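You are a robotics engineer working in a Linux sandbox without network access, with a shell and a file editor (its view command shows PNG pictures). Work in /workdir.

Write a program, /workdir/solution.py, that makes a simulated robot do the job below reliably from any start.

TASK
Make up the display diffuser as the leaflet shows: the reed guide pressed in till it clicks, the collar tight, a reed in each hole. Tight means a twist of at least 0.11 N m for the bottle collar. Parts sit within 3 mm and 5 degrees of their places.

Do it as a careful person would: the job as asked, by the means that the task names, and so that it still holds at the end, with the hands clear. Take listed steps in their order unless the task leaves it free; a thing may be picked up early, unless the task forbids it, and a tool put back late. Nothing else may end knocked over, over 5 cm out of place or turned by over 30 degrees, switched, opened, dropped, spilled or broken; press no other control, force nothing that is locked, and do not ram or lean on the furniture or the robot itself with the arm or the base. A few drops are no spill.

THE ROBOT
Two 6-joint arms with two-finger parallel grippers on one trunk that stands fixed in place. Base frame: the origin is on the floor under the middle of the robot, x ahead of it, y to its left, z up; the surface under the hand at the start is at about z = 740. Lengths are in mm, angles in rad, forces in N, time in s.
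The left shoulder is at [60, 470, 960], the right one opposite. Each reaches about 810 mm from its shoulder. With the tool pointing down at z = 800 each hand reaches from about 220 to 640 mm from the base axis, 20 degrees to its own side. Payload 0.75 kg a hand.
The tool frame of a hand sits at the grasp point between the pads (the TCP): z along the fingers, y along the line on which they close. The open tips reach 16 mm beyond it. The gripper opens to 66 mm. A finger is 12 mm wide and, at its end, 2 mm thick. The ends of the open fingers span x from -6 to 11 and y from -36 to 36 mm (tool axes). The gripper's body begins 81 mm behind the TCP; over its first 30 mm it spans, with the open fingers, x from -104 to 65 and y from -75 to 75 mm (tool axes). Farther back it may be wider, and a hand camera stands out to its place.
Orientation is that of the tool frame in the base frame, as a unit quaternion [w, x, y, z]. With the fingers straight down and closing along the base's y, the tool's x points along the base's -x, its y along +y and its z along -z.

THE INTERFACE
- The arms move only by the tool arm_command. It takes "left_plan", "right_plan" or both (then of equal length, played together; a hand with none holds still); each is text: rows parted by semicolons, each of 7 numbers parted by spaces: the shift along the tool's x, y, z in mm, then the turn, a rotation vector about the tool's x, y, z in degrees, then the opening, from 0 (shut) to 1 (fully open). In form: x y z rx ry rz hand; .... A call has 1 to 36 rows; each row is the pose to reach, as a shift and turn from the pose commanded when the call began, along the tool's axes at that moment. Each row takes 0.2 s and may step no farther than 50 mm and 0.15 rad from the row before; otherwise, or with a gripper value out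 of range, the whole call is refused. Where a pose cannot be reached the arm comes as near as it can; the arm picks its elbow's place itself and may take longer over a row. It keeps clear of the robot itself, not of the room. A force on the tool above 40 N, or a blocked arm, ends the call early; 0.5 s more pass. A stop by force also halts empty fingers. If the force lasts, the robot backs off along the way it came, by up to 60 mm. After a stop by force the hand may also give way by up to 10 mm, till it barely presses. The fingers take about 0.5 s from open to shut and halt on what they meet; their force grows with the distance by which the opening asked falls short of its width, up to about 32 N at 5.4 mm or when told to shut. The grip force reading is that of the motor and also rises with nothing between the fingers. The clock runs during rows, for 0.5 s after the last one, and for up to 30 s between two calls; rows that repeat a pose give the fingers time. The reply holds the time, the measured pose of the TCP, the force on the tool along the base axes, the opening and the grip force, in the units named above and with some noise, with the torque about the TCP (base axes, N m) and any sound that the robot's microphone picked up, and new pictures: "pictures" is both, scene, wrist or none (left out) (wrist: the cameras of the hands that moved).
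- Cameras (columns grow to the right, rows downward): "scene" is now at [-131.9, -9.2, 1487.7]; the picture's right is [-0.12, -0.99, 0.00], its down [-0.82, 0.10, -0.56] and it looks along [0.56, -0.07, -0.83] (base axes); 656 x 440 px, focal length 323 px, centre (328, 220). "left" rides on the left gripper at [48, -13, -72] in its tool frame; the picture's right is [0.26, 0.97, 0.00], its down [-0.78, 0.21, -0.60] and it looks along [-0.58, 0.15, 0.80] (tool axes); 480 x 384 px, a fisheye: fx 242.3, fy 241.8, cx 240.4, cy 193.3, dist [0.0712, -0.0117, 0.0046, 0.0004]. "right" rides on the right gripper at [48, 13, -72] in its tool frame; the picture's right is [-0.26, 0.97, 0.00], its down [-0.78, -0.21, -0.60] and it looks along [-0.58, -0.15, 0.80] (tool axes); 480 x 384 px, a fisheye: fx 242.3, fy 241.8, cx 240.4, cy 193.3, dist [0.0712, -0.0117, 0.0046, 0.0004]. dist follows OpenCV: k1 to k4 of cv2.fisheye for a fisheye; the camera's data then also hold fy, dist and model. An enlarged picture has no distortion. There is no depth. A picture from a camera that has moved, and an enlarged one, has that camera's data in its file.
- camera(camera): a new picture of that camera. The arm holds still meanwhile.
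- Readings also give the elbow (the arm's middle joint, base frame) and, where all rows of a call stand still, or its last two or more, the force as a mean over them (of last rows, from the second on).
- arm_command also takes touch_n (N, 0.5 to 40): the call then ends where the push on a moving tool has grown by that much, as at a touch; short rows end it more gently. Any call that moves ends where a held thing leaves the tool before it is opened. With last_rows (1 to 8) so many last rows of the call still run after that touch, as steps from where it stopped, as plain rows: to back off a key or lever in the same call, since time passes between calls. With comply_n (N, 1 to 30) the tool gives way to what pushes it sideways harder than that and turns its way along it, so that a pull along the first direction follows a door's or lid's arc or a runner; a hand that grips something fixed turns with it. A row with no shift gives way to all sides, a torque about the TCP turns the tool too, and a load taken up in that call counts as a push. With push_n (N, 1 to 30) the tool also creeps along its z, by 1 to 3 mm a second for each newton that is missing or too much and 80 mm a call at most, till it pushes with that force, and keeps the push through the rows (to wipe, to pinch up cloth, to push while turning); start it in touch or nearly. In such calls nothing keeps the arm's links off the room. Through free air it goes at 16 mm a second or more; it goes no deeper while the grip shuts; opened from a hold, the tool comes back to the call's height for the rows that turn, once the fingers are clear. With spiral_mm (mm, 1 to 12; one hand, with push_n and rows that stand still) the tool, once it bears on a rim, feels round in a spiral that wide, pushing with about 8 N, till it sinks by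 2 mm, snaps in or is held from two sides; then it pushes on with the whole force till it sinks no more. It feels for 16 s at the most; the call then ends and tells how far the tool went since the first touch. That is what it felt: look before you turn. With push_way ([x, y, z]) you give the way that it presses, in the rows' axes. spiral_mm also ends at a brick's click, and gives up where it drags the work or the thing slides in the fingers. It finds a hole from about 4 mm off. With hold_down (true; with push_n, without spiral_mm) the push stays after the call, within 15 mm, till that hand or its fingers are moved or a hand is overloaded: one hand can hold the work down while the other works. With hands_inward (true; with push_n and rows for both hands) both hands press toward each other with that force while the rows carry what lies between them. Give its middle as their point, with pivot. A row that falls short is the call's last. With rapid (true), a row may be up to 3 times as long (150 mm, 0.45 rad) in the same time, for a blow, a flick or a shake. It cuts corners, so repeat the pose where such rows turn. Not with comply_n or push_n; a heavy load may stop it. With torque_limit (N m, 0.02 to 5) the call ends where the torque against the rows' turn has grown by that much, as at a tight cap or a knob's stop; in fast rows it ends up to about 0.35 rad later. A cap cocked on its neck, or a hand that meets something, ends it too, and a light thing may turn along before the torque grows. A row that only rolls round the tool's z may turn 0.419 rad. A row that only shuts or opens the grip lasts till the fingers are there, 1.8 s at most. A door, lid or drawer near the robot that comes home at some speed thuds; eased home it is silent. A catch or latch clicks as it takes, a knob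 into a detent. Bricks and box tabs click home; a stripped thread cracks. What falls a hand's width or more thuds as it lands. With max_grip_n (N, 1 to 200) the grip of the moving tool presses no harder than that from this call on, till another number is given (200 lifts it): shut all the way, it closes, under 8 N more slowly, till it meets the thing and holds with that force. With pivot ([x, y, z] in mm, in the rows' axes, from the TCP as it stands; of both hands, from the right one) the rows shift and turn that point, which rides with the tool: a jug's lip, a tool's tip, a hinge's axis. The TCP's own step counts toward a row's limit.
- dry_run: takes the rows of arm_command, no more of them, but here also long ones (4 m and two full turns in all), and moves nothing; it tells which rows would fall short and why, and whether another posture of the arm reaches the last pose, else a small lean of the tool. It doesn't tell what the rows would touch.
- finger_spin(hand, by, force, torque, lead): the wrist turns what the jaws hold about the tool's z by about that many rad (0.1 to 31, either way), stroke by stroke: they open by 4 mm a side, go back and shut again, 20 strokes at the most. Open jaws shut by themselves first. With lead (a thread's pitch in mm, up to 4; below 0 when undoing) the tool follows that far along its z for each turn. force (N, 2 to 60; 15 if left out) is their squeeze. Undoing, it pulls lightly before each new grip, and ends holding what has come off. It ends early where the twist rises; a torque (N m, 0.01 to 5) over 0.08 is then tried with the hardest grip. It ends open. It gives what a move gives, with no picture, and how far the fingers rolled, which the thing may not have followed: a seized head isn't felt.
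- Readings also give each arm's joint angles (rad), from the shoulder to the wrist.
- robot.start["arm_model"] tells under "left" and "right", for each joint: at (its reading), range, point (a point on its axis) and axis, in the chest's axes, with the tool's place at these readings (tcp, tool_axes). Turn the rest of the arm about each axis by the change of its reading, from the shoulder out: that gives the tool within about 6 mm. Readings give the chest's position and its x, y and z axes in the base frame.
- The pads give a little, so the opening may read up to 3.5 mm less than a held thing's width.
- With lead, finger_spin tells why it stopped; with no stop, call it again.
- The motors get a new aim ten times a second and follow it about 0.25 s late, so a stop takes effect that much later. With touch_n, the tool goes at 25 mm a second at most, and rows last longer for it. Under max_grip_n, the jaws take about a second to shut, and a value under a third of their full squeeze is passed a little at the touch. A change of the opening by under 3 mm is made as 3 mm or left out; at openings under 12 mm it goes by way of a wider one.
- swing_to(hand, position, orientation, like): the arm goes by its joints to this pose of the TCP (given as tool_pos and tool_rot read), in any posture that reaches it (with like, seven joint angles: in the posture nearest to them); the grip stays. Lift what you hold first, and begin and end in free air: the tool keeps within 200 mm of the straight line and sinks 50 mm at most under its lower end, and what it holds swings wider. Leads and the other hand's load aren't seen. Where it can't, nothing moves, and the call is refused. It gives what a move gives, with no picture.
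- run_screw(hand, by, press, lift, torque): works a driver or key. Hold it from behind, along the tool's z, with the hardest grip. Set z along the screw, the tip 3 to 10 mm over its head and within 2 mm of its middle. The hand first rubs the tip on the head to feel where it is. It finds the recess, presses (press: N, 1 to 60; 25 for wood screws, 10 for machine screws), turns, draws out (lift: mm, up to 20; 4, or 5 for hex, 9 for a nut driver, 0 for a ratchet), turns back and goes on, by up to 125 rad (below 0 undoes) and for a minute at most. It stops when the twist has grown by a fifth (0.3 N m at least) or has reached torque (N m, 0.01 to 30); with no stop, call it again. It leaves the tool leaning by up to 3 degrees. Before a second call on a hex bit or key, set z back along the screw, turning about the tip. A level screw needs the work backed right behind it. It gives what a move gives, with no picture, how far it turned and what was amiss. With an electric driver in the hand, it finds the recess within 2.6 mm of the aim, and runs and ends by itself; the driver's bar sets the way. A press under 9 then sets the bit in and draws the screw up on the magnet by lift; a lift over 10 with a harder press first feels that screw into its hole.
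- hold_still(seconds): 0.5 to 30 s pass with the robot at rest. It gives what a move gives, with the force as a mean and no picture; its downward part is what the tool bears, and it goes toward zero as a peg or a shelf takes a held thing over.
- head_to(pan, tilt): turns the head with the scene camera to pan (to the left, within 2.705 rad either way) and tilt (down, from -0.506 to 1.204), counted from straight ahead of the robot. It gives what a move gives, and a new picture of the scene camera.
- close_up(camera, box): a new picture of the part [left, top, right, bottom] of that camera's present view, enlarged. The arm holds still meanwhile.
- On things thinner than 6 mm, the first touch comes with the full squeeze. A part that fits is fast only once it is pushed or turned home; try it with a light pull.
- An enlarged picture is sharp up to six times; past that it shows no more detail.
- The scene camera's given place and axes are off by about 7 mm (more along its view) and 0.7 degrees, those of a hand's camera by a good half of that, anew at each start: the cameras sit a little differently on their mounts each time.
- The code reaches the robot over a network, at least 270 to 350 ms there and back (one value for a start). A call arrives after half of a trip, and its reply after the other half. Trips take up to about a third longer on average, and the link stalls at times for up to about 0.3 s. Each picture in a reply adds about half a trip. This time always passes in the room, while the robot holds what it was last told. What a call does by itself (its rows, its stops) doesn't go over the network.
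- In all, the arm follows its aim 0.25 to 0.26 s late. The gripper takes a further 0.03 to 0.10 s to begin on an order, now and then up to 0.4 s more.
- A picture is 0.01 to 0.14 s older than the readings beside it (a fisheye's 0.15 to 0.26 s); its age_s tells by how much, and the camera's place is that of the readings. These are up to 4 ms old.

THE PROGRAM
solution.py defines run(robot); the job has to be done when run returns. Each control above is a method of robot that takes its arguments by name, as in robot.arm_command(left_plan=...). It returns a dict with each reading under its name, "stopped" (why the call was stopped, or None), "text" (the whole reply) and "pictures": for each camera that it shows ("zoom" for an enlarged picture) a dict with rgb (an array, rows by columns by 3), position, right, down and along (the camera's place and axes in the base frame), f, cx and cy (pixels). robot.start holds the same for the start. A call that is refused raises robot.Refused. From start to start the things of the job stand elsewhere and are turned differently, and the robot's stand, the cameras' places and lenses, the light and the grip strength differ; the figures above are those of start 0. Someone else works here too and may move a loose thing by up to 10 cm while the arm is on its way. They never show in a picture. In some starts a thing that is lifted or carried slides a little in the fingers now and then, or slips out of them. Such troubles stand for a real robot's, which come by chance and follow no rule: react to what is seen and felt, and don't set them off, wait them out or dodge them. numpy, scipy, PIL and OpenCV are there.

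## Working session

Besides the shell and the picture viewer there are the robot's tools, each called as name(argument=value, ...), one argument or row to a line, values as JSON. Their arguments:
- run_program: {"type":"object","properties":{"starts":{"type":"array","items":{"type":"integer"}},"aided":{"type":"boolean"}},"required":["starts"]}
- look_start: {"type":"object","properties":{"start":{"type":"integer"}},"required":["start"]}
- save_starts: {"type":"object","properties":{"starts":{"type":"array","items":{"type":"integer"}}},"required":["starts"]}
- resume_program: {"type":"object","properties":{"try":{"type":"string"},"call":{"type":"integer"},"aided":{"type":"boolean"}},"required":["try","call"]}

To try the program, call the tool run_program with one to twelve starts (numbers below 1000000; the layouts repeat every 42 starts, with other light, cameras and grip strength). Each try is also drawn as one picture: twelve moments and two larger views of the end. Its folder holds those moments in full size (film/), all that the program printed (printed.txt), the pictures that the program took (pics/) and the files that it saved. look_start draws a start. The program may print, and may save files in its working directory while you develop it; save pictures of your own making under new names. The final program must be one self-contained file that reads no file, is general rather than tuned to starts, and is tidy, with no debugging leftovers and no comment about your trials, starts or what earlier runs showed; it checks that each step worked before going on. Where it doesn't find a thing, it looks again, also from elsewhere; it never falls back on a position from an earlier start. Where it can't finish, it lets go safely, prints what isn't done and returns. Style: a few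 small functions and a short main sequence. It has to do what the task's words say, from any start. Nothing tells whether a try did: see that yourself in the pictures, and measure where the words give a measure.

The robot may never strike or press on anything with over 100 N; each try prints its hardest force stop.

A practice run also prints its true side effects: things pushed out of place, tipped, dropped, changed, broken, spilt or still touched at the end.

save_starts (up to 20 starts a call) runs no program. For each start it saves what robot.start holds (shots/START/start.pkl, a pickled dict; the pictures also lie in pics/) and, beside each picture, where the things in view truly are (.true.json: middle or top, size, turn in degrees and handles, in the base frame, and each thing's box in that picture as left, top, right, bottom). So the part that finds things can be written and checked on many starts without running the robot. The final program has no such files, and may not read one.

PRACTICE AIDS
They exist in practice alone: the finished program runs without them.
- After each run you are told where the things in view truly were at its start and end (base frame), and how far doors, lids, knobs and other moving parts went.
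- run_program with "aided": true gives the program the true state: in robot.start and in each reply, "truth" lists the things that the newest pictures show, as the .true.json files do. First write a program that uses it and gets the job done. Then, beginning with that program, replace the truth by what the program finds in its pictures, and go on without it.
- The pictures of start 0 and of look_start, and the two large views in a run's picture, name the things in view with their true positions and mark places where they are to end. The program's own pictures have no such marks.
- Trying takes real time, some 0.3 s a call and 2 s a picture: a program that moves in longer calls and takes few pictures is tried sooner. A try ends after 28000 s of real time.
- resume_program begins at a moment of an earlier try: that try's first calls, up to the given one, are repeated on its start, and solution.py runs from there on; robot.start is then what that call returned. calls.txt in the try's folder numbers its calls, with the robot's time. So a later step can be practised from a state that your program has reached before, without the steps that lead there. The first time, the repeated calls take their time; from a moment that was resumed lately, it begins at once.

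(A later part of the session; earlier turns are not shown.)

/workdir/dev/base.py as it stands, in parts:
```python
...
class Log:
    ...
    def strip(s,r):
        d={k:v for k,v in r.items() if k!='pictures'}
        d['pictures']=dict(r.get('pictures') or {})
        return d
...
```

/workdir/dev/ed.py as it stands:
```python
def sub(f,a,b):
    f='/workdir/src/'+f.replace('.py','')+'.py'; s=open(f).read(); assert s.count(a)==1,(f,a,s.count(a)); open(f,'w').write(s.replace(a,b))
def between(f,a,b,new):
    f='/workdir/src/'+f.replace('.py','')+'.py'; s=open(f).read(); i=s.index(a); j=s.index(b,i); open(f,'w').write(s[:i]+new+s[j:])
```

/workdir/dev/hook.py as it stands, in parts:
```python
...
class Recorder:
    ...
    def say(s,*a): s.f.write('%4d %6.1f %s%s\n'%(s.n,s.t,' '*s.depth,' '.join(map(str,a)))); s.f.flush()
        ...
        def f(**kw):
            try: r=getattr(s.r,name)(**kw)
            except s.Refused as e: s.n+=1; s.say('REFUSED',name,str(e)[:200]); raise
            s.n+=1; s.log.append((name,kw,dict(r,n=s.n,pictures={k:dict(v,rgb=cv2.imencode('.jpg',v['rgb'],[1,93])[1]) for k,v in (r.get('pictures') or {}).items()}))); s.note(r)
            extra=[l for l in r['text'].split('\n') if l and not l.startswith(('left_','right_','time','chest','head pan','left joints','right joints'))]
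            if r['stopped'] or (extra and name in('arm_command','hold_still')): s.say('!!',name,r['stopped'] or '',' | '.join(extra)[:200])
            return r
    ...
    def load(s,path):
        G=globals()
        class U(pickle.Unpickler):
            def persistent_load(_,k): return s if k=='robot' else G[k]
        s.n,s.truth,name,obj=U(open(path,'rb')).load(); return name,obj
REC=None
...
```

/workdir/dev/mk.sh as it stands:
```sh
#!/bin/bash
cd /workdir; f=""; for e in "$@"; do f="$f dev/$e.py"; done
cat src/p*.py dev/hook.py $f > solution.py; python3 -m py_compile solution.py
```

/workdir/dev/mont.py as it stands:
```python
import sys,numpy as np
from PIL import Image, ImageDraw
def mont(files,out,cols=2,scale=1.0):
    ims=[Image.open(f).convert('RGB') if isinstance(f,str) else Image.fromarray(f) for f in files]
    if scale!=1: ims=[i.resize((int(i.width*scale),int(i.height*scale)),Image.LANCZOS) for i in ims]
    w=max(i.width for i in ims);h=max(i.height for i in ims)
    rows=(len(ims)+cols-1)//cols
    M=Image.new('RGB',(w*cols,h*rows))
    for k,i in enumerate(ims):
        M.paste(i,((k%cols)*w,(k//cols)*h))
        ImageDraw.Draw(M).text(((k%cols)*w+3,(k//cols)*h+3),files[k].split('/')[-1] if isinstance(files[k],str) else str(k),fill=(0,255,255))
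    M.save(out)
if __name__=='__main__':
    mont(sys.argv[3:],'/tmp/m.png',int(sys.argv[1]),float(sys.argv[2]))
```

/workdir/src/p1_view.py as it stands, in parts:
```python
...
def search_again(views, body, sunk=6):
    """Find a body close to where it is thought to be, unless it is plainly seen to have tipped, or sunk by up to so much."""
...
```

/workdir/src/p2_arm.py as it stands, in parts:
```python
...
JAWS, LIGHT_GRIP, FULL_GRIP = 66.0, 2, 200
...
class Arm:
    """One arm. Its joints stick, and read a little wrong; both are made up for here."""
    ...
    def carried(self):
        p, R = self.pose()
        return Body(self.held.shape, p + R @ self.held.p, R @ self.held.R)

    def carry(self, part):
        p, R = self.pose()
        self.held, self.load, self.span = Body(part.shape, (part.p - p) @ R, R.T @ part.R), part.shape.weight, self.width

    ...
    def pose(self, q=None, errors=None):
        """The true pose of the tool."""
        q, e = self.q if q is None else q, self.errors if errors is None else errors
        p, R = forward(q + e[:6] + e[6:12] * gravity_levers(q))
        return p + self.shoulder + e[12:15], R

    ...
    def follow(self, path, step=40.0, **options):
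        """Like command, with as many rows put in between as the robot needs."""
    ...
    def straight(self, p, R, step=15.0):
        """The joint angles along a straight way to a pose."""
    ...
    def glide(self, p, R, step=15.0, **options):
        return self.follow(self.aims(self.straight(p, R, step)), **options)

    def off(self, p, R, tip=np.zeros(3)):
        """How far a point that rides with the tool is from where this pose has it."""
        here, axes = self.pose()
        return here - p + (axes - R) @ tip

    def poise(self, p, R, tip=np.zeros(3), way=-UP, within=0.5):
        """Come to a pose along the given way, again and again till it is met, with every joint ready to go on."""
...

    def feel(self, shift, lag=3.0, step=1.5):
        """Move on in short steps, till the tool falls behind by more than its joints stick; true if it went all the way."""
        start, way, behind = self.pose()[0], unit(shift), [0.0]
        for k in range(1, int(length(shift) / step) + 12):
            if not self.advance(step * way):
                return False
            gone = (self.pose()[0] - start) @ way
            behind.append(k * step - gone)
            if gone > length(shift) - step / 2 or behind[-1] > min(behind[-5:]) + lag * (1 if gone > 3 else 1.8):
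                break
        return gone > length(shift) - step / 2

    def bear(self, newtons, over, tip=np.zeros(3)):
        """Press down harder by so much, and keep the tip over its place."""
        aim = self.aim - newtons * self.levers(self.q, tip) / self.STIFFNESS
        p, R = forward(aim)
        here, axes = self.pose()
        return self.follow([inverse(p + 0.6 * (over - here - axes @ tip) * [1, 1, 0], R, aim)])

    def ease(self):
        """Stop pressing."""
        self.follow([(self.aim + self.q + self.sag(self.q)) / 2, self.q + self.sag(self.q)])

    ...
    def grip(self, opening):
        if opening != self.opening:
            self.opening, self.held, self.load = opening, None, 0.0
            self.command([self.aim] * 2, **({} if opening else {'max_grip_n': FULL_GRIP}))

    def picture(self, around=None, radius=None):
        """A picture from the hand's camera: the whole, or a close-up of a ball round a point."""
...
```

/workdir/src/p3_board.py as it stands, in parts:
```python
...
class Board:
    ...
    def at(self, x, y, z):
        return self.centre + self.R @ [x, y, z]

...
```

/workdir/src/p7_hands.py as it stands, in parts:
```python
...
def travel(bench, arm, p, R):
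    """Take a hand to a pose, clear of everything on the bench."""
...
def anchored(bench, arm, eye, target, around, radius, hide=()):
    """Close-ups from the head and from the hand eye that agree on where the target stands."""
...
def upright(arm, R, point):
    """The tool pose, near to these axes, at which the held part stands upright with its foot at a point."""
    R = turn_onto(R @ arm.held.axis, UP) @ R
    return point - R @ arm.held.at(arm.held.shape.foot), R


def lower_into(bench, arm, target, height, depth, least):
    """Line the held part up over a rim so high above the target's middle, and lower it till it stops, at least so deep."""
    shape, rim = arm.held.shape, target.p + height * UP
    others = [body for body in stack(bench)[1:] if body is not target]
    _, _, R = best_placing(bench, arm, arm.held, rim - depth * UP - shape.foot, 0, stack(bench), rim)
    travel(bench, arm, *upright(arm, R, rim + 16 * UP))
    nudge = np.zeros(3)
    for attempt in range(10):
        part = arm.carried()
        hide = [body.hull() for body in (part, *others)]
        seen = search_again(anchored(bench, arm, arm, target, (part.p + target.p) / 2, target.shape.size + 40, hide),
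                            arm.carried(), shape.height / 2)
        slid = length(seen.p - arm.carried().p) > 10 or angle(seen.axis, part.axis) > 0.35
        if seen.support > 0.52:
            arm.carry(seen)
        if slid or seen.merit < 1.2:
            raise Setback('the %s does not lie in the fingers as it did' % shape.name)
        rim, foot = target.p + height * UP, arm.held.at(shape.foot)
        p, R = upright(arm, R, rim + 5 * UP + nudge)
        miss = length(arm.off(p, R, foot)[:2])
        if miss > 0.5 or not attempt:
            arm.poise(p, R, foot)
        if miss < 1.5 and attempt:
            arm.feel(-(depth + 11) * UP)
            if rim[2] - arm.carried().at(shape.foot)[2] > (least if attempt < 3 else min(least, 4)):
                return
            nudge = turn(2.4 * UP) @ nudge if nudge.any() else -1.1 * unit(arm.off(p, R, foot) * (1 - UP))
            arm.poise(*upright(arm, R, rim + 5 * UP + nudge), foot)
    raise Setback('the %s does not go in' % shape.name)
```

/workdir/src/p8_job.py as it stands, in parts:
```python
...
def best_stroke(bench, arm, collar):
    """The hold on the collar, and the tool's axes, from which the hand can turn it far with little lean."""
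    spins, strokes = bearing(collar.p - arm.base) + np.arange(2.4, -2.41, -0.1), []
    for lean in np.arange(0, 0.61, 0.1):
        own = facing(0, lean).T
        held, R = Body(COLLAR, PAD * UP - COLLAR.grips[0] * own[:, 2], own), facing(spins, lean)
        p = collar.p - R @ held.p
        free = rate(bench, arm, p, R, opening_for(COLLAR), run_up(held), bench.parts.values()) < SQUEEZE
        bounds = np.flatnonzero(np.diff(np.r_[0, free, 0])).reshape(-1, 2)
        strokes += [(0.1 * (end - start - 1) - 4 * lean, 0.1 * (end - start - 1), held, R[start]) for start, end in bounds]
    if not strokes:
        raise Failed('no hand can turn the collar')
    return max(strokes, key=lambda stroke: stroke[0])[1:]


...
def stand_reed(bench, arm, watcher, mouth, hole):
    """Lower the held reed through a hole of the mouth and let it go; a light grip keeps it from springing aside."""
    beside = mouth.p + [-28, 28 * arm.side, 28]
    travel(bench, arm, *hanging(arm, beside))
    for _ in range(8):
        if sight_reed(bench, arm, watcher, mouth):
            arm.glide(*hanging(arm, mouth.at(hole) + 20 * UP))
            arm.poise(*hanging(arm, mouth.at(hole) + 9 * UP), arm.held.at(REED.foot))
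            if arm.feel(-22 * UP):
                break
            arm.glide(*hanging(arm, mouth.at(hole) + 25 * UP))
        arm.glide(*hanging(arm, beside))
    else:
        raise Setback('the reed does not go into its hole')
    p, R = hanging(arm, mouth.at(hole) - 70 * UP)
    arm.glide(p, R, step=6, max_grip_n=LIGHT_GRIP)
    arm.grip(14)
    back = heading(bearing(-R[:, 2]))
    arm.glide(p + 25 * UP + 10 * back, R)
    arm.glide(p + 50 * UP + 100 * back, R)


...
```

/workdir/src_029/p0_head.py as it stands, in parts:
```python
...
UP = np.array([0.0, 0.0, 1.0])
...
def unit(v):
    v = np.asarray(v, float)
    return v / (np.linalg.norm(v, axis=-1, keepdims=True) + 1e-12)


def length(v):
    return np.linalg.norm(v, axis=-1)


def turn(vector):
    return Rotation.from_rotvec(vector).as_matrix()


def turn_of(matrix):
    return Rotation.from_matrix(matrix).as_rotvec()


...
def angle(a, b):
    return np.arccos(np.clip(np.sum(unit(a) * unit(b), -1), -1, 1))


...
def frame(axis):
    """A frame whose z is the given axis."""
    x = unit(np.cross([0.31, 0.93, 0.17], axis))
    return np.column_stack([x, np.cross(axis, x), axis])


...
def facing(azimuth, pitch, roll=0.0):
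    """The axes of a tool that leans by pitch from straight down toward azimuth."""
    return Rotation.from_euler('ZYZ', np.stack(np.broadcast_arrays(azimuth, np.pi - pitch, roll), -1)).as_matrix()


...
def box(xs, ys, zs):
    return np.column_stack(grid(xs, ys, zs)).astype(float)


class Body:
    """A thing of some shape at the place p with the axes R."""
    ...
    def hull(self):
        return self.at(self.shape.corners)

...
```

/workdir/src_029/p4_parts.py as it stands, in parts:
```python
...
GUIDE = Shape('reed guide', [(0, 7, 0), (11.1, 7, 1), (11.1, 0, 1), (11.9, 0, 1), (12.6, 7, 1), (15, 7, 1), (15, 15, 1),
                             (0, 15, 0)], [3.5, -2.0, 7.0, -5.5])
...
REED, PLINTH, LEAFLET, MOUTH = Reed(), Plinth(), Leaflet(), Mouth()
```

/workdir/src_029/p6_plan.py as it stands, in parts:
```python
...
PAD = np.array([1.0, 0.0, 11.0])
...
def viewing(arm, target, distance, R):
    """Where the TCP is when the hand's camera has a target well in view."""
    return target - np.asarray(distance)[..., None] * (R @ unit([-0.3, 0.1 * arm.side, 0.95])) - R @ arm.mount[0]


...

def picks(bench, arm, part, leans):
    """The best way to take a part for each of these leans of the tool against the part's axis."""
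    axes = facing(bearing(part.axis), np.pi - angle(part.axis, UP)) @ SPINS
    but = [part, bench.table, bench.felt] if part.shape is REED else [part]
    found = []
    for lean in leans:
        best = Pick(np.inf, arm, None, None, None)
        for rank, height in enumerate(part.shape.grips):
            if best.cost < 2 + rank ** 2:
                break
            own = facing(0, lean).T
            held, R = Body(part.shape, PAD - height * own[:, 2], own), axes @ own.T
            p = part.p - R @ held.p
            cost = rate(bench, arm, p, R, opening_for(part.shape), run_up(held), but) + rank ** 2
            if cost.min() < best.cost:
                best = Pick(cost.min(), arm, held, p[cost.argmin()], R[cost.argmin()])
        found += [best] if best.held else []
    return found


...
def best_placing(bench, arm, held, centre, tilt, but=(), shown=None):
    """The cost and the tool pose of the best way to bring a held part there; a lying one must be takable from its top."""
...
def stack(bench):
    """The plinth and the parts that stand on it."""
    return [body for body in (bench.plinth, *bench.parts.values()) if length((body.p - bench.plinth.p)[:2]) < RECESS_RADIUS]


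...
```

```bash
cd /workdir; cat > dev/x3.py <<'EOF'

RESUME='/workdir/runs/033_start44/state_196.pkl'
STOP_AFTER='seat_guide'
def rel():
    T=REC.truth; return np.array(T['reed guide']['centre'])-T['diffuser bottle']['centre'], T['reed guide']['tilt']
def lower_into(bench, arm, target, height, depth, least):
    shape, rim = arm.held.shape, target.p + height * UP
    others = [body for body in stack(bench)[1:] if body is not target]
    _, _, R = best_placing(bench, arm, arm.held, rim - depth * UP - shape.foot, 0, stack(bench), rim)
    travel(bench, arm, *upright(arm, R, rim + 16 * UP))
    watcher = [a for a in bench.arms if a is not arm][0]
    Rw = facing(1.2, 1.05)
    travel(bench, watcher, viewing(watcher, rim, 210, Rw), Rw)
    def snap(tag):
        v = watcher.picture(rim + 5 * UP, 32); cv2.imwrite('side_%s.jpg' % tag, v.rgb[..., ::-1])
        part = arm.carried(); p, Q = arm.pose()
        tips = p + box((-2, 8), (-arm.width/2, arm.width/2), 16.5) @ Q.T
        builtins.print(tag, rel(), 'F', arm.force, 'foot', part.at(shape.foot) - rim, 'tips above foot', tips[:, 2] - part.at(shape.foot)[2])
    for attempt in range(3):
        part = arm.carried()
        hide = [body.hull() for body in (part, *others)]
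        seen = search_again(anchored(bench, arm, arm, target, (part.p + target.p) / 2, target.shape.size + 40, hide),
                            arm.carried(), shape.height / 2)
        if seen.support > 0.52:
            arm.carry(seen)
        rim, foot = target.p + height * UP, arm.held.at(shape.foot)
        p, R = upright(arm, R, rim + 5 * UP + [-0.5, 0.5, 0])
        arm.poise(p, R, foot)
    snap('a')
    arm.feel(-17 * UP)
    snap('b')
    for k in range(6):
        arm.bear(1.5, rim, foot)
        builtins.print(k, rel(), arm.force, arm.carried().at(shape.foot) - rim)
    snap('c')
    arm.ease()
    snap('d')
    held = arm.held
    arm.grip(45)
    v = watcher.picture(rim + 5 * UP, 32); cv2.imwrite('side_e.jpg', v.rgb[..., ::-1])
    builtins.print('e', rel())
    raise KeyboardInterrupt
EOF
dev/mk.sh x3
```

```text
(no output)
```

resume_program(
  try="033_start44",
  call=196,
  aided=true,
)

```text
start 44: the program ran to its end; ended at 529 s after 65 calls; force stops 0; side effects: none; picture: runs/034_start44/film.png
truly, at the start (base frame, mm): diffuser bottle middle [553.0, 191.0, 792.0], turned 45.0 degrees; diffuser reed middle [436.0, -190.0, 762.0], turned -180.0 degrees; diffuser reed middle [458.0, -190.0, 762.0], turned -180.0 degrees; diffuser reed middle [480.0, -190.0, 762.0], turned -180.0 degrees; diffuser reed middle [502.0, -190.0, 762.0], turned -180.0 degrees; diffuser reed middle [524.0, -190.0, 762.0], turned -180.0 degrees; reed guide middle [413.0, 182.0, 756.0], turned -132.0 degrees; bottle collar middle [429.0, 244.0, 761.0], turned -18.0 degrees; diffuser parts board middle [480.0, 0.0, 751.0], turned -90.0 degrees; teak plinth middle [490.0, 20.0, 761.0], turned -90.0 degrees
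truly, at the end (base frame, mm): diffuser bottle middle [490.0, 20.0, 798.0], turned 49.0 degrees; diffuser reed middle [436.0, -190.0, 762.0], turned 180.0 degrees; diffuser reed middle [458.0, -190.0, 762.0], turned 180.0 degrees; diffuser reed middle [480.0, -190.0, 762.0], turned 180.0 degrees; diffuser reed middle [502.0, -190.0, 762.0], turned 180.0 degrees; diffuser reed middle [524.0, -190.0, 762.0], turned 180.0 degrees; reed guide middle [490.0, 20.0, 843.0], turned 143.0 degrees; bottle collar middle [429.0, 244.0, 761.0], turned -18.0 degrees; teak plinth middle [490.0, 20.0, 761.0], turned -90.0 degrees; diffuser parts board middle [480.0, 0.0, 751.0], turned -90.0 degrees; diffuser leaflet middle [802.0, -67.0, 873.0], turned -75.0 degrees
a (array([-1.,  1., 55.]), 2) F [1.  0.6 2.1] foot [-0.76  0.48  5.31] tips above foot [6.38 5.65 2.79 2.07]
b (array([ 1., -1., 50.]), 2) F [2.  0.7 4. ] foot [ 0.03 -1.16 -0.71] tips above foot [6.44 5.65 2.8  2.01]
0 (array([ 1., -1., 50.]), 2) [ 0.  -1.   6.4] [ 0.06 -0.78 -0.82]
1 (array([ 1., -1., 50.]), 2) [ 3.1 -3.3 10.5] [ 0.31 -0.98 -1.03]
2 (array([ 0., -1., 50.]), 2) [-0.9  0.1 11. ] [-0.43  0.35 -0.99]
3 (array([ 0.,  0., 50.]), 2) [ 2.9 -4.6 11.6] [-0.14 -0.03 -1.13]
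4 (array([ 0.,  0., 50.]), 2) [-0.4 -0.2 13.1] [-0.62  0.54 -1.18]
5 (array([ 0., -1., 50.]), 2) [ 4.5 -5.4 13.5] [-0.52  0.45 -1.18]
c (array([ 0., -1., 50.]), 2) F [ 4.5 -5.4 13.5] foot [-0.52  0.45 -1.18] tips above foot [6.38 5.68 2.76 2.07]
d (array([ 0.,  0., 50.]), 1) F [-2.   3.3 -0.2] foot [-0.56  1.23 -0.67] tips above foot [6.31 5.71 2.73 2.13]
e (array([ 0.,  0., 45.]), 0)
t=528 calls 261
```

```bash
cd /workdir; python3 dev/mont.py 3 0.9 runs/034_start44/side_[abcde].jpg
```

```text
(no output)
```

View /tmp/m.png

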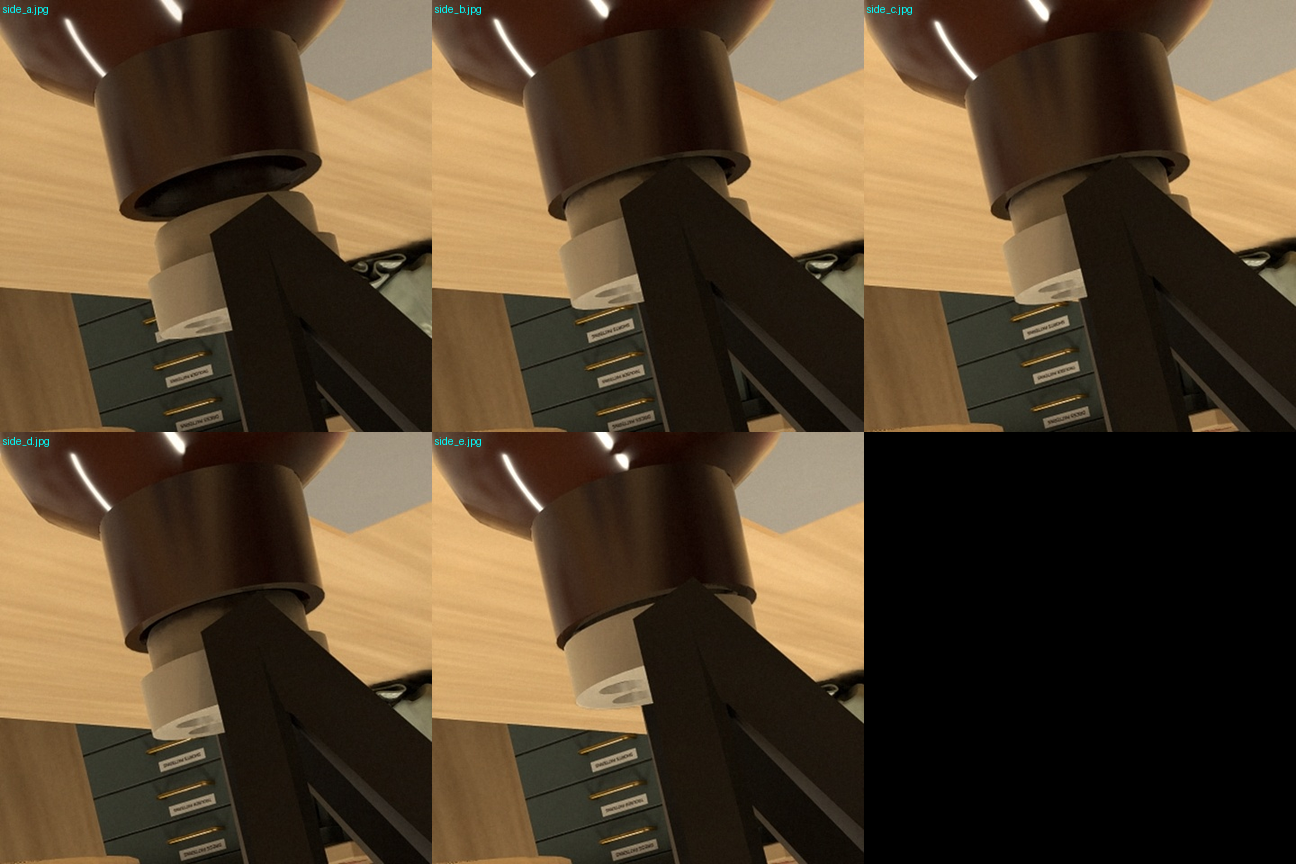

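```bash
cd /workdir/dev; cp -r ../src ../src_033; python3 - <<'EOF'
from ed import *
sub('p6_plan','''def picks(bench, arm, part, leans):''','''def hold_of(shape, height, lean):
    """A part in the tool's frame. The guide is taken higher by as much as a leaning fingertip dips, to keep its plug free."""
    own = facing(0, lean).T
    dip = 9 * np.sin(lean) if shape is GUIDE and height == GUIDE.grips[0] and 0 < lean < 0.5 else 0
    return Body(shape, PAD - (height + dip) * own[:, 2], own)


def picks(bench, arm, part, leans):''')
sub('p6_plan','''            own = facing(0, lean).T
            held, R = Body(part.shape, PAD - height * own[:, 2], own), axes @ own.T
            p = part.p''','''            held = hold_of(part.shape, height, lean)
            R = axes @ held.R.T
            p = part.p''')
sub('p7_hands','''            if rim[2] - arm.carried().at(shape.foot)[2] > (least if attempt < 3 else min(least, 4)):
                return
            nudge = turn(2.4 * UP) @ nudge if nudge.any() else -1.1 * unit(arm.off(p, R, foot) * (1 - UP))
''','''            gap = arm.carried().at(shape.foot) - rim
            if -gap[2] > (least if attempt < 3 else min(least, 4)) or (attempt > 5 and length(gap) < 1.3):
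                return
            nudge = turn(2.4 * UP) @ nudge if nudge.any() and attempt % 2 else -1.1 * unit(arm.off(p, R, foot) * (1 - UP))
''')
EOF
cd ..; cat > dev/x3.py <<'EOF'

RESUME='/workdir/runs/033_start44/state_196.pkl'
STOP_AFTER='seat_guide'
EOF
dev/mk.sh x3; grep STEP runs/033_start46/trace.txt | head -4
```

```text
  94  220.0 STEP survey
 128  312.4 STEP seat_bottle
 192  411.9 STEP seat_guide
 946 1660.5 STEP screw_collar
```

resume_program(
  try="033_start44",
  call=196,
  aided=true,
)

```text
start 44: the program ran to its end; ended at 532 s after 71 calls; force stops 0; side effects: none; picture: runs/035_start44/film.png
truly, at the start (base frame, mm): diffuser bottle middle [553.0, 191.0, 792.0], turned 45.0 degrees; diffuser reed middle [436.0, -190.0, 762.0], turned -180.0 degrees; diffuser reed middle [458.0, -190.0, 762.0], turned -180.0 degrees; diffuser reed middle [480.0, -190.0, 762.0], turned -180.0 degrees; diffuser reed middle [502.0, -190.0, 762.0], turned -180.0 degrees; diffuser reed middle [524.0, -190.0, 762.0], turned -180.0 degrees; reed guide middle [413.0, 182.0, 756.0], turned -132.0 degrees; bottle collar middle [429.0, 244.0, 761.0], turned -18.0 degrees; diffuser parts board middle [480.0, 0.0, 751.0], turned -90.0 degrees; teak plinth middle [490.0, 20.0, 761.0], turned -90.0 degrees
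truly, at the end (base frame, mm): diffuser bottle middle [490.0, 19.0, 798.0], turned 49.0 degrees; diffuser reed middle [436.0, -190.0, 762.0], turned 180.0 degrees; diffuser reed middle [458.0, -190.0, 762.0], turned 180.0 degrees; diffuser reed middle [480.0, -190.0, 762.0], turned 180.0 degrees; diffuser reed middle [502.0, -190.0, 762.0], turned 180.0 degrees; diffuser reed middle [524.0, -190.0, 762.0], turned 180.0 degrees; reed guide middle [490.0, 19.0, 842.0], turned 112.0 degrees; bottle collar middle [429.0, 244.0, 761.0], turned -18.0 degrees; teak plinth middle [490.0, 20.0, 761.0], turned -90.0 degrees; diffuser parts board middle [480.0, 0.0, 751.0], turned -90.0 degrees; diffuser leaflet middle [802.0, -67.0, 873.0], turned -75.0 degrees
t=531 calls 267 guide 108
```

```bash
cd /workdir/dev; python3 - <<'EOF'
from ed import *
sub('p7_hands','''            if -gap[2] > (least if attempt < 3 else min(least, 4)) or (attempt > 5 and length(gap) < 1.3):
                return
''','''            centred = length(gap[:2]) < 0.8 and gap[2] < 0.5
            if -gap[2] > (least if attempt < 3 else min(least, 4)) or (centred and attempt > 5):
                return
''')
EOF
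cd ..; awk '/lower_into/{f=1} f' runs/035_start44/trace.txt | grep -E 'went|poise|take\(' | cut -c1-150; cat dev/t66.py; python3 dev/t66.py '033*' | cut -c1-200
```

```text
 225  478.0  poise left tries 4 miss [-0.28 -0.4  -0.54] F [ 2.  -1.6  1.7] q [-0.8   0.8   1.   -0.09  0.96  0.3 ]
 237  491.6   went [ 0.16  0.2  -7.49] F [-1.5  0.6  4.5] w 28.3
 249  511.5  poise left tries 2 miss [-0.05  0.68 -2.07] F [ 1.7 -2.2  1.8] q [-0.83  0.78  1.05  0.03  0.88 -0.05]
 255  517.9   went [ 1.48 -1.68 -1.53] F [ 1.1 -2.2  8.6] w 0.0
import pickle,sys,glob,numpy as np
rows=[]
for pat in sys.argv[1:]:
  for d in sorted(glob.glob('/workdir/runs/%s_start*'%pat)):
    try: log=pickle.load(open(d+'/log.pkl','rb'))
    except Exception: continue
    prev=None; b=None
    for name,kw,r in log:
        if name=='mark' or not r.get('truth'): continue
        t=r['truth']; rs=[o for o in t if o['name']=='diffuser reed' and o['tilt']<30]
        b=next((np.array(o['centre']) for o in t if o['name']=='diffuser bottle'),b)
        if prev is not None:
            hi=[o for o in prev if 862<o['centre'][2]<895]; 
            if hi and not [o for o in rs if 862<o['centre'][2]]:
                k=prev.index(hi[0])
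                if len(rs)==len(prev):
                    o=rs[k]; rows.append((d[-11:],len(rs),hi[0]['centre'][2]-860,hi[0]['tilt'],o['tilt'],np.hypot(*(hi[0]['centre']-b)[:2]),np.hypot(*(o['centre']-b)[:2]),*(np.array(o['centre'])-hi[0]['centre'])[:2]))
        prev=rs
T=np.array([r[1:] for r in rows]); print(len(T),'tilt hist',np.bincount(T[:,3].astype(int)),'drop',np.percentile(T[:,1],[5,50,95]))
for r in rows:
    if r[4]>=4: print(r[0],np.round(r[1:],1))
for n in range(1,6): print(n,np.bincount(T[T[:,0]==n,3].astype(int)))
55 tilt hist [ 5 23 17  6  4] drop [17. 18. 21.]
033_start46 [ 2.  18.   1.   4.   8.9  9.9 -1.  -3. ]
033_start53 [ 2.  20.   0.   4.   9.2 10.   3.   1. ]
033_start54 [ 4.  19.   0.   4.   9.2 10.   1.  -1. ]
033_start61 [ 3.  20.   0.   4.   9.8 10.   2.   1. ]
1 [1 4 4 2]
2 [0 7 1 1 2]
3 [1 5 3 1 1]
4 [1 4 4 1 1]
5 [2 3 5 1]
```

```bash
cd /workdir; cat > dev/t72.py <<'EOF'
from lib import *
rows=[]
for pat in sys.argv[1:]:
  for d in sorted(glob.glob('/workdir/runs/%s_start*'%pat)):
    try: log=pickle.load(open(d+'/log.pkl','rb'))
    except Exception: continue
    calls={r['n']:(k,kw,r) for k,kw,r in log if k!='mark'}
    hand=None
    for l in open(d+'/trace.txt'):
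        n=int(l.split()[0]) if l[:4].strip().isdigit() else None
        if ' stand_reed(' in l: hand='left' if '(left' in l else 'right'; head=l
        if hand and ' poise ' in l: n0=n
        if hand and ' went ' in l: n1=n
        if hand and 'grip(%s, 14)'%hand in l:
            def pose(m):
                r=calls[m][2]; w,x,y,z=r[hand+'_tool_rot']; return np.array(r[hand+'_tool_pos']),Rotation.from_quat([x,y,z,w]).as_matrix(),r
            p0,R0,r0=pose(n0); p1,R1,r1=pose(n-1); p2,R2,r2=pose(n)
            a=[o for o in r1['truth'] if o['name']=='diffuser reed' and o['tilt']<30]; b=[o for o in r2['truth'] if o['name']=='diffuser reed' and o['tilt']<30]
            c=[o for o in pose(n+2)[2]['truth'] if o['name']=='diffuser reed' and o['tilt']<30]
            hi=[k for k,o in enumerate(a) if o['centre'][2]>864]
            if hi and len(a)==len(b)==len(c):
                k=hi[0]; y=unit(R1[:,1]*[1,1,0]); f=np.cross(y,UP); f*=np.sign(f@R1[:,2]); F=np.array([f,y])
                hole=R0.T@(-100*UP)
                dr=F@(p1+R1@hole-p0-R0@hole); rot=np.degrees(F@np.cross(turn_of(R1@R0.T),UP))
                mv=F@(np.array(c[k]['centre'])-a[k]['centre'])
                rows.append((d[-11:],len(a),a[k]['tilt'],b[k]['tilt'],c[k]['tilt'],a[k]['centre'][2]-860,np.degrees(angle(R1[:,2],-UP)),*dr,*rot,*mv,*(F@(p2-p1)),r1[hand+'_gripper_width'],r1[hand+'_grip_force']))
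            hand=None
print('n tilt0 tilt1 tilt2 drop lean | drift f,y | rot f,y | moved f,y | creep f,y | w gf')
for r in sorted(rows,key=lambda r:r[4]): print(r[0],' '.join('%5.1f'%v for v in r[1:]))
EOF
python3 dev/t72.py 033
```

```text
n tilt0 tilt1 tilt2 drop lean | drift f,y | rot f,y | moved f,y | creep f,y | w gf
033_start47   5.0   0.0   0.0   0.0  19.0  88.0  -1.1  -2.1   0.3   0.4   0.0   0.0  -0.4  -0.8   3.2   2.6
033_start51   3.0   0.0   0.0   0.0  18.0  89.5  -1.8  -0.2   0.3  -0.2   0.0   1.4  -0.0   1.9   3.2   3.0
033_start54   5.0   0.0   0.0   0.0  18.0  92.0  -0.9   2.4   0.3  -0.6   0.0   0.0  -0.1   0.4   3.1   3.4
033_start57   4.0   0.0   0.0   0.0  18.0  90.3  -1.0   0.3   0.0   0.0   0.0   0.0  -0.2   0.6   3.1   3.9
033_start60   1.0   0.0   0.0   0.0  20.0  86.7  -1.0   1.5   0.5  -0.7  -0.6   0.8  -0.0   1.4   3.0   4.7
033_start43   1.0   0.0   1.0   1.0  17.0  90.4   0.7   1.3  -0.2  -0.1  -0.3  -1.4  -0.1   0.1   3.1   4.5
033_start43   2.0   0.0   1.0   1.0  18.0  87.4   0.1   0.8  -0.0  -0.4  -1.7  -1.0  -0.5   0.1   3.1   4.2
033_start43   3.0   0.0   1.0   1.0  17.0  87.7  -1.0   1.9   0.3   0.0  -1.0   1.7  -0.1   0.1   3.1   3.8
033_start43   5.0   0.0   1.0   1.0  18.0  90.2   0.7   1.2  -0.1   0.2   1.2   1.9  -0.1   2.1   3.1   4.5
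033_start46   1.0   0.0   1.0   1.0  17.0  91.5  -0.8  -0.9  -0.0   0.3  -2.1   0.8  -0.2  -1.9   3.2   3.2
033_start46   3.0   0.0   1.0   1.0  17.0  90.5   0.3  -1.0   0.0  -0.1   1.4  -0.1  -0.2  -0.1   3.2   3.9
033_start46   4.0   1.0   1.0   1.0  17.0  90.9  -0.5  -1.4   0.3   0.0  -0.7  -0.7   0.2  -0.1   3.2   3.0
033_start47   2.0   0.0   1.0   1.0  19.0  87.6  -1.3   0.0   0.4   0.0  -0.7  -0.7  -0.0   0.4   3.2   3.1
033_start52   2.0   1.0   1.0   1.0  20.0  88.6  -0.8  -0.1   0.2  -0.7  -0.5   0.8  -0.3   1.5   3.0   3.7
033_start52   5.0   0.0   1.0   1.0  16.0  88.3  -2.3   0.9   0.6  -0.7  -0.8  -0.5  -0.2  -0.5   3.0   3.9
033_start53   4.0   0.0   1.0   1.0  20.0  87.5   0.9   1.1   0.2   0.2   0.0   0.0  -0.4  -0.8   3.1   4.2
033_start54   2.0   1.0   1.0   1.0  18.0  92.2  -0.2   1.3   0.2  -0.8   2.1  -0.8  -0.1   0.0   3.1   3.4
033_start54   3.0   0.0   1.0   1.0  19.0  91.9  -0.4   2.6   0.4  -0.2   2.1  -0.9  -0.2   0.2   3.1   4.0
033_start57   1.0   1.0   1.0   1.0  19.0  89.9   0.8   0.5   0.4   0.1  -0.4   0.9   0.1  -2.2   3.1   4.6
033_start57   2.0   0.0   1.0   1.0  18.0  90.0  -0.1  -0.2   0.3  -0.5   1.3  -0.5  -0.0   0.1   3.1   5.2
033_start57   3.0   1.0   1.0   1.0  19.0  90.5  -0.0   0.1   0.2   0.3  -0.4   0.9  -0.2   0.7   3.1   3.8
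033_start57   5.0   0.0   1.0   1.0  18.0  90.1   0.5   0.2  -0.0   0.1  -0.8   1.8  -0.1   0.2   3.1   3.9
033_start58   2.0   1.0   1.0   1.0  20.0  87.4   0.4  -1.0   0.1   0.1  -1.1   1.7  -0.3   0.1   3.1   4.7
033_start58   3.0   0.0   1.0   1.0  20.0  87.8   0.0  -0.4  -0.0  -0.1   2.2   0.2  -0.2   0.1   3.1   4.2
033_start58   4.0   0.0   1.0   1.0  22.0  87.9  -1.1  -0.7   0.1   0.0  -0.7  -2.8  -0.1  -0.2   3.1   4.3
033_start60   2.0   1.0   1.0   1.0  21.0  86.7  -0.8   1.7   0.6  -0.6   0.3   1.4  -0.3   0.1   3.0   4.3
033_start60   4.0   1.0   1.0   1.0  21.0  86.9   0.7   1.3   0.4  -0.5   1.7   1.1  -0.0   1.5   3.0   4.4
033_start46   5.0   1.0   2.0   2.0  16.0  90.8  -0.4  -0.5   0.3   0.2   2.8  -0.2   0.2   0.1   3.2   3.0
033_start47   1.0   0.0   2.0   2.0  18.0  87.5  -2.2  -2.0   0.4   0.3  -1.4   2.8  -0.1   0.4   3.2   2.5
033_start47   3.0   1.0   2.0   2.0  19.0  87.5  -2.3  -0.3   0.4  -0.0   2.1   0.7  -0.3  -0.7   3.2   2.9
033_start47   4.0   0.0   2.0   2.0  19.0  87.9  -1.0  -1.2   0.7   0.3  -0.7   0.7  -0.1  -0.2   3.2   3.5
033_start51   1.0   0.0   2.0   2.0  17.0  89.6  -2.0   0.3   0.3   0.4   2.8  -2.9  -0.2  -0.4   3.2   2.4
033_start51   4.0   0.0   2.0   2.0  18.0  90.3  -0.6  -0.1   0.3   0.1   0.0  -1.4  -0.2  -0.2   3.2   2.5
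033_start52   1.0   1.0   2.0   2.0  18.0  88.4  -2.0   2.0   0.1  -0.8  -2.8   0.5  -0.7  -0.4   3.0   3.9
033_start52   4.0   1.0   2.0   2.0  18.0  87.8  -2.7   1.9   0.4  -0.4  -1.4   0.3  -0.3   0.7   3.0   4.0
033_start53   1.0   0.0   2.0   2.0  21.0  88.0  -0.8   2.1   0.2  -0.6  -3.6   0.2  -0.1  -0.1   3.1   4.1
033_start53   3.0   0.0   2.0   2.0  20.0  87.2  -0.5   1.8  -0.1  -0.2  -2.1  -2.4   0.1  -1.4   3.1   4.6
033_start53   5.0   0.0   2.0   2.0  19.0  87.3  -1.9   1.7   0.2  -0.6  -1.2  -1.9  -0.2  -0.1   3.1   4.4
033_start54   1.0   0.0   1.0   2.0  19.0  91.9  -0.2   2.4  -0.1  -0.2   1.2  -2.9  -0.0   0.5   3.1   3.8
033_start58   5.0   1.0   2.0   2.0  19.0  88.1   0.1  -1.1  -0.1   0.2  -1.6   2.5  -0.1  -0.2   3.1   4.6
033_start60   3.0   0.0   2.0   2.0  19.0  87.0  -0.5   3.1   0.4  -0.7   2.8  -0.5  -0.2  -0.5   3.0   4.3
033_start60   5.0   0.0   2.0   2.0  20.0  86.7  -1.5   2.1   0.4  -0.4  -0.8   3.1  -0.1   0.0   3.0   4.0
033_start61   2.0   1.0   2.0   2.0  18.0  86.9  -0.2   0.1   0.0   0.3   2.2   0.4  -0.4   0.1   3.0   4.0
033_start61   4.0   0.0   2.0   2.0  18.0  86.8   1.3  -0.4   0.2  -0.3  -4.0   2.1   0.1  -0.4   3.0   4.2
033_start61   5.0   0.0   2.0   2.0  18.0  87.0   0.1  -0.8   0.1  -0.3  -1.6   3.8  -0.3   1.4   3.0   5.0
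033_start43   4.0   0.0   3.0   3.0  18.0  90.3   0.5   2.7   0.2   0.1   0.9   0.5   0.0   0.1   3.1   4.5
033_start51   2.0   1.0   3.0   3.0  17.0  89.5  -0.7  -1.2   0.2   0.1   2.1  -0.7  -0.2  -0.2   3.2   2.2
033_start51   5.0   0.0   3.0   3.0  17.0  89.7  -1.3  -0.0   0.3   0.4  -1.4  -1.4  -0.0   1.2   3.2   3.0
033_start52   3.0   0.0   3.0   3.0  17.0  85.8  -2.0   1.9   0.4  -0.3   1.1  -1.7  -0.2   0.2   3.0   4.2
033_start58   1.0   0.0   3.0   3.0  20.0  87.4  -2.6  -1.9   0.5   0.3   1.7   1.1  -0.1  -0.3   3.1   4.3
033_start61   1.0   0.0   3.0   3.0  19.0  86.7   0.9   0.6  -0.0   0.3   1.6   1.2  -0.1   0.4   3.0   4.7
033_start46   2.0   1.0   4.0   4.0  18.0  91.6   0.2  -2.6  -0.3   0.1   0.7  -0.7   0.1  -0.2   3.2   3.1
033_start53   2.0   0.0   4.0   4.0  20.0  87.7   0.6   2.4   0.3  -0.5   2.4  -2.1  -0.0   0.2   3.1   3.8
033_start54   4.0   0.0   4.0   4.0  19.0  91.5  -1.0   2.0   0.3  -0.0  -0.1  -1.4  -0.2  -0.2   3.1   3.1
033_start61   3.0   0.0   4.0   4.0  20.0  86.7  -1.1  -0.4   0.4   0.0   1.2  -1.6  -0.3   0.1   3.0   4.1
```

```bash
cd /workdir/dev; python3 - <<'EOF'
from ed import *
sub('p2_arm','''    def feel(self, shift, lag=3.0, step=1.5):''','''    def steer(self, p, R, **options):
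        """Move on to a pose in stages, and make up after each for what the joints have strayed."""
        for goal in self.straight(p, R, 9):
            aim, self.goal = self.aim + goal - self.goal + 0.6 * (self.goal - self.q), goal
            self.follow([(self.aim + aim) / 2, aim], **options)

    def feel(self, shift, lag=3.0, step=1.5):''')
sub('p8_job','''    arm.glide(p, R, step=6, max_grip_n=LIGHT_GRIP)''','''    arm.steer(p, R, max_grip_n=LIGHT_GRIP)''')
EOF
cd ..; cat > dev/x3.py <<'EOF'

RESUME='/workdir/runs/033_start54/state_%s.pkl'
def steer(self, p, R, **options):
    out=[]; foot=self.held.at(REED.foot); F=np.array([unit(R[:,2]*[1,1,0]),R[:,1]])
    for goal in self.straight(p, R, 9):
        out.append('%s'%(F@self.off(p,R,foot)).round(1)); REC.say('steer',(self.q-self.goal)*1e3,F@self.off(p,R,foot),F@self.off(p,R))
        aim, self.goal = self.aim + goal - self.goal + 0.6 * (self.goal - self.q), goal
        self.follow([(self.aim + aim) / 2, aim], **options)
    REC.say('steer',(self.q-self.goal)*1e3,F@self.off(p,R,foot),F@self.off(p,R))
Arm.steer=steer
EOF
for s in 54 52 47 60; do grep STEP runs/033_start$s/trace.txt | grep -m1 add_reed; done
n=$(grep STEP runs/033_start54/trace.txt | grep -m1 add_reed | awk '{print $1}'); sed -i "s/%s.pkl/$n.pkl/" dev/x3.py; dev/mk.sh x3; echo $n
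```

```text
 561 1100.9 STEP add_reed
 594 1120.3 STEP add_reed
 533 1015.5 STEP add_reed
 540 1011.6 STEP add_reed
561
```

```bash
cd /workdir; tail -15 solution.py; ls runs | tail -3
```

```text
        G['build']=build_
    try: run0(REC)
    except KeyboardInterrupt: pass
    except Exception: builtins.print(''.join(traceback.format_exc().splitlines(True)[-7:])); REC.say(traceback.format_exc())
    finally: REC.save(); builtins.print('t=%.0f calls %d'%(REC.t,REC.n),'; '.join(REC.times))

RESUME='/workdir/runs/033_start54/state_561.pkl'
def steer(self, p, R, **options):
    out=[]; foot=self.held.at(REED.foot); F=np.array([unit(R[:,2]*[1,1,0]),R[:,1]])
    for goal in self.straight(p, R, 9):
        out.append('%s'%(F@self.off(p,R,foot)).round(1)); REC.say('steer',(self.q-self.goal)*1e3,F@self.off(p,R,foot),F@self.off(p,R))
        aim, self.goal = self.aim + goal - self.goal + 0.6 * (self.goal - self.q), goal
        self.follow([(self.aim + aim) / 2, aim], **options)
    REC.say('steer',(self.q-self.goal)*1e3,F@self.off(p,R,foot),F@self.off(p,R))
Arm.steer=steer
033_start61
034_start44
035_start44
```

resume_program(
  try="033_start54",
  call=561,
  aided=true,
)

```text
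start 54: the program ran to its end; ended at 1703 s after 336 calls; force stops 0; side effects: none; picture: runs/036_start54/film.png
truly, at the start (base frame, mm): diffuser bottle middle [548.0, -94.0, 788.0], turned -156.0 degrees; diffuser reed middle [386.0, -290.0, 762.0], turned 180.0 degrees; diffuser reed middle [408.0, -290.0, 762.0], turned 180.0 degrees; diffuser reed middle [430.0, -290.0, 762.0], turned 180.0 degrees; diffuser reed middle [452.0, -290.0, 762.0], turned 180.0 degrees; diffuser reed middle [474.0, -290.0, 762.0], turned 180.0 degrees; reed guide middle [478.0, 76.0, 756.0], turned -61.0 degrees; bottle collar middle [294.0, -80.0, 752.0], turned 176.0 degrees; teak plinth middle [440.0, -80.0, 761.0], turned -90.0 degrees; diffuser parts board middle [430.0, -100.0, 751.0], turned -90.0 degrees; diffuser leaflet middle [774.0, -202.0, 873.0], turned -103.0 degrees
truly, at the end (base frame, mm): diffuser bottle middle [435.0, -85.0, 798.0], turned -83.0 degrees; diffuser reed middle [433.0, -76.0, 860.0], turned 46.0 degrees; diffuser reed middle [426.0, -84.0, 860.0], turned 46.0 degrees; diffuser reed middle [431.0, -93.0, 860.0], turned 45.0 degrees; diffuser reed middle [442.0, -92.0, 860.0], turned 46.0 degrees; diffuser reed middle [441.0, -82.0, 860.0], turned 47.0 degrees; reed guide middle [435.0, -85.0, 842.0], turned -51.0 degrees; bottle collar middle [435.0, -85.0, 840.0], turned 38.0 degrees
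t=1703 calls 897 reed 130; reed 103; reed 132; reed 98; reed 112
```

```bash
cd /workdir; grep ' steer' runs/036_start54/trace.txt | cut -c1-140; python3 dev/t72.py 036
```

```text
 620 1214.4  steer [-1.22 -0.44 -2.97  7.21  4.09 -1.04] [ 0.46 -0.98] [ 0.59 -1.7 ]
 621 1215.7  steer [-0.17 -2.78  1.24 -1.46 -0.02 -0.11] [ 0.25 -0.93] [ 0.07 -1.34]
 622 1217.0  steer [-0.12 -0.2   2.32 -0.63 -2.84 -0.39] [-0.06 -0.83] [-0.1  -1.19]
 623 1218.4  steer [ 0.01  1.9  -2.    5.05 -1.02 -4.76] [ 1.01 -1.65] [ 0.88 -1.73]
 624 1219.7  steer [-0.14 -2.33 -1.73 -5.6  10.17  2.26] [-0.67  0.16] [0.57 0.06]
 625 1221.1  steer [-0.67 -1.97  1.63 -6.74  1.8   3.76] [-0.59  0.41] [-0.28  0.22]
 626 1222.4  steer [-1.19 -1.57 -0.25  3.21  2.34  4.08] [-0.01 -0.18] [ 0.11 -1.39]
 627 1223.9  steer [ -0.88   4.38  -0.14  -4.7  -12.14   4.21] [1.6  0.65] [0.08 0.31]
 679 1317.5  steer [-2.43 -3.27  3.25 -7.15  2.87  6.21] [-1.49 -0.07] [-0.93 -0.33]
 680 1318.8  steer [-0.03  1.86 -1.17 -6.02  1.7   2.36] [-1.38  0.49] [-0.43  0.57]
 681 1320.1  steer [-0.52  2.29 -2.49  2.03 -3.3  -1.43] [ 0.3  -0.66] [ 0.02 -0.81]
 682 1321.4  steer [-0.97 -0.15 -0.07  7.62  0.14 -3.91] [-0.83 -1.58] [-0.53 -1.85]
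 683 1322.6  steer [-0.86  0.99  1.52  1.86 -3.27 -2.58] [-0.81 -1.07] [-0.72 -0.88]
 684 1323.9  steer [-1.03  2.85 -1.56 -1.34 -2.46 -1.11] [ 0.26 -0.72] [ 0.19 -0.42]
 685 1325.2  steer [-1.46 -4.21  0.95 -2.02  2.66 -0.28] [-0.42 -0.74] [-0.46 -0.49]
 686 1326.5  steer [-1.19  0.76  0.75  2.02 -1.49  0.4 ] [-0.18 -0.69] [-0.18 -0.96]
 758 1449.1  steer [  0.38   0.17   6.04  -5.04 -10.48   5.19] [-0.47  1.36] [-1.29  0.99]
 759 1450.4  steer [-0.39 -0.89 -3.93 -5.73 10.65  0.75] [-0.72  1.21] [-0.3   1.47]
 760 1451.7  steer [-0.14 -1.02  0.06  2.48  4.13  1.99] [-1.01  1.19] [-0.98  0.26]
 761 1453.1  steer [-0.36 -0.07  1.53 -2.23 -5.82  4.75] [0.2  1.59] [-1.1   0.72]
 762 1454.3  steer [ 0.15  2.12 -0.03  7.78 -1.71 -3.72] [-0.19 -0.41] [-0.47 -0.72]
 763 1455.9  steer [ 0.05  0.78 -1.5   1.24 -2.01 -5.98] [ 0.77 -0.8 ] [0.01 0.11]
 764 1457.2  steer [ 0.06 -2.84  0.15 -4.18  1.27 -3.22] [ 0.11 -0.15] [-0.28  0.85]
 765 1458.6  steer [ 0.09 -4.75  1.79  6.    7.55 -1.67] [-1.39 -0.66] [-0.51 -0.94]
 815 1547.6  steer [-0.9  -1.08  2.24  1.9  -1.23 -1.1 ] [-0.55 -0.84] [-0.56 -0.86]
 816 1549.0  steer [-0.23  1.26 -0.61 -9.74 -2.18  6.45] [0.04 0.63] [-0.27  0.57]
 817 1550.3  steer [ -1.3    0.16  -0.01 -11.22  -1.93   8.15] [-0.04  0.64] [-0.39  0.39]
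 818 1551.6  steer [-1.72 -3.99 -0.13  7.98  7.08  1.18] [-1.06 -1.45] [-0.49 -2.6 ]
 819 1552.9  steer [-2.05 -0.99 -0.29 -1.05  4.66 -4.93] [-0.87 -2.34] [-0.22 -1.26]
 820 1554.2  steer [-1.66 -1.99 -3.13 -1.77  8.83 -5.1 ] [-0.19 -2.01] [ 0.53 -0.82]
 821 1555.4  steer [-1.92  3.85 -0.01  1.64 -8.89  0.83] [ 0.98 -1.08] [ 0.   -1.38]
 822 1556.8  steer [-1.93  3.35  0.1   6.26 -8.61  1.57] [ 1.01 -1.17] [ 0.01 -2.05]
 878 1659.8  steer [-1.9  -0.33 -2.24 -0.56  7.93  6.84] [-0.61  0.3 ] [ 0.42 -0.93]
 879 1661.1  steer [ -0.66  -0.74  -1.45 -10.11   2.69   2.71] [-0.37  0.58] [0.62 0.28]
 880 1662.4  steer [-1.92 -1.27  0.4  -6.29 -0.24  4.37] [-0.39  0.19] [ 0.14 -0.74]
 881 1663.7  steer [-2.71  0.04 -1.47 -6.54  1.4   6.79] [-0.01  0.26] [ 0.58 -0.96]
 882 1665.0  steer [-2.76 -4.15  0.52  2.51  6.14  0.83] [-1.06 -1.26] [-0.14 -2.21]
 883 1666.3  steer [-3.07 -3.61  0.86  9.19  4.72 -3.03] [-0.91 -2.55] [-0.23 -3.28]
 884 1667.6  steer [ -3.11   3.68  -0.17   6.18 -10.4   -6.28] [ 1.39 -3.18] [ 0.21 -2.74]
 885 1668.9  steer [ 0.45  6.17 -1.49  8.85 -6.39 -7.02] [ 0.8 -1.7] [ 0.48 -1.22]
n tilt0 tilt1 tilt2 drop lean | drift f,y | rot f,y | moved f,y | creep f,y | w gf
036_start54   1.0   0.0   2.0   2.0  20.0  92.6   0.7   3.2  -0.5  -0.4  -3.0  -2.6  -0.2  -1.4   3.1   4.1
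036_start54   3.0   1.0   2.0   2.0  19.0  92.0  -1.1   1.3   0.1  -0.2   2.9   1.2  -0.2   1.3   3.1   3.2
036_start54   4.0   0.0   2.0   2.0  21.0  92.4   1.1  -0.0  -0.5  -0.9   0.2   2.8  -0.0   0.6   3.1   3.2
036_start54   5.0   0.0   2.0   2.0  18.0  91.0   1.3   0.6  -0.1  -0.2   0.2   2.8  -0.1   0.7   3.1   3.4
036_start54   2.0   0.0   3.0   3.0  20.0  92.2  -0.1   1.2  -0.1  -0.2  -0.7  -0.7  -0.2  -0.6   3.1   3.6
```

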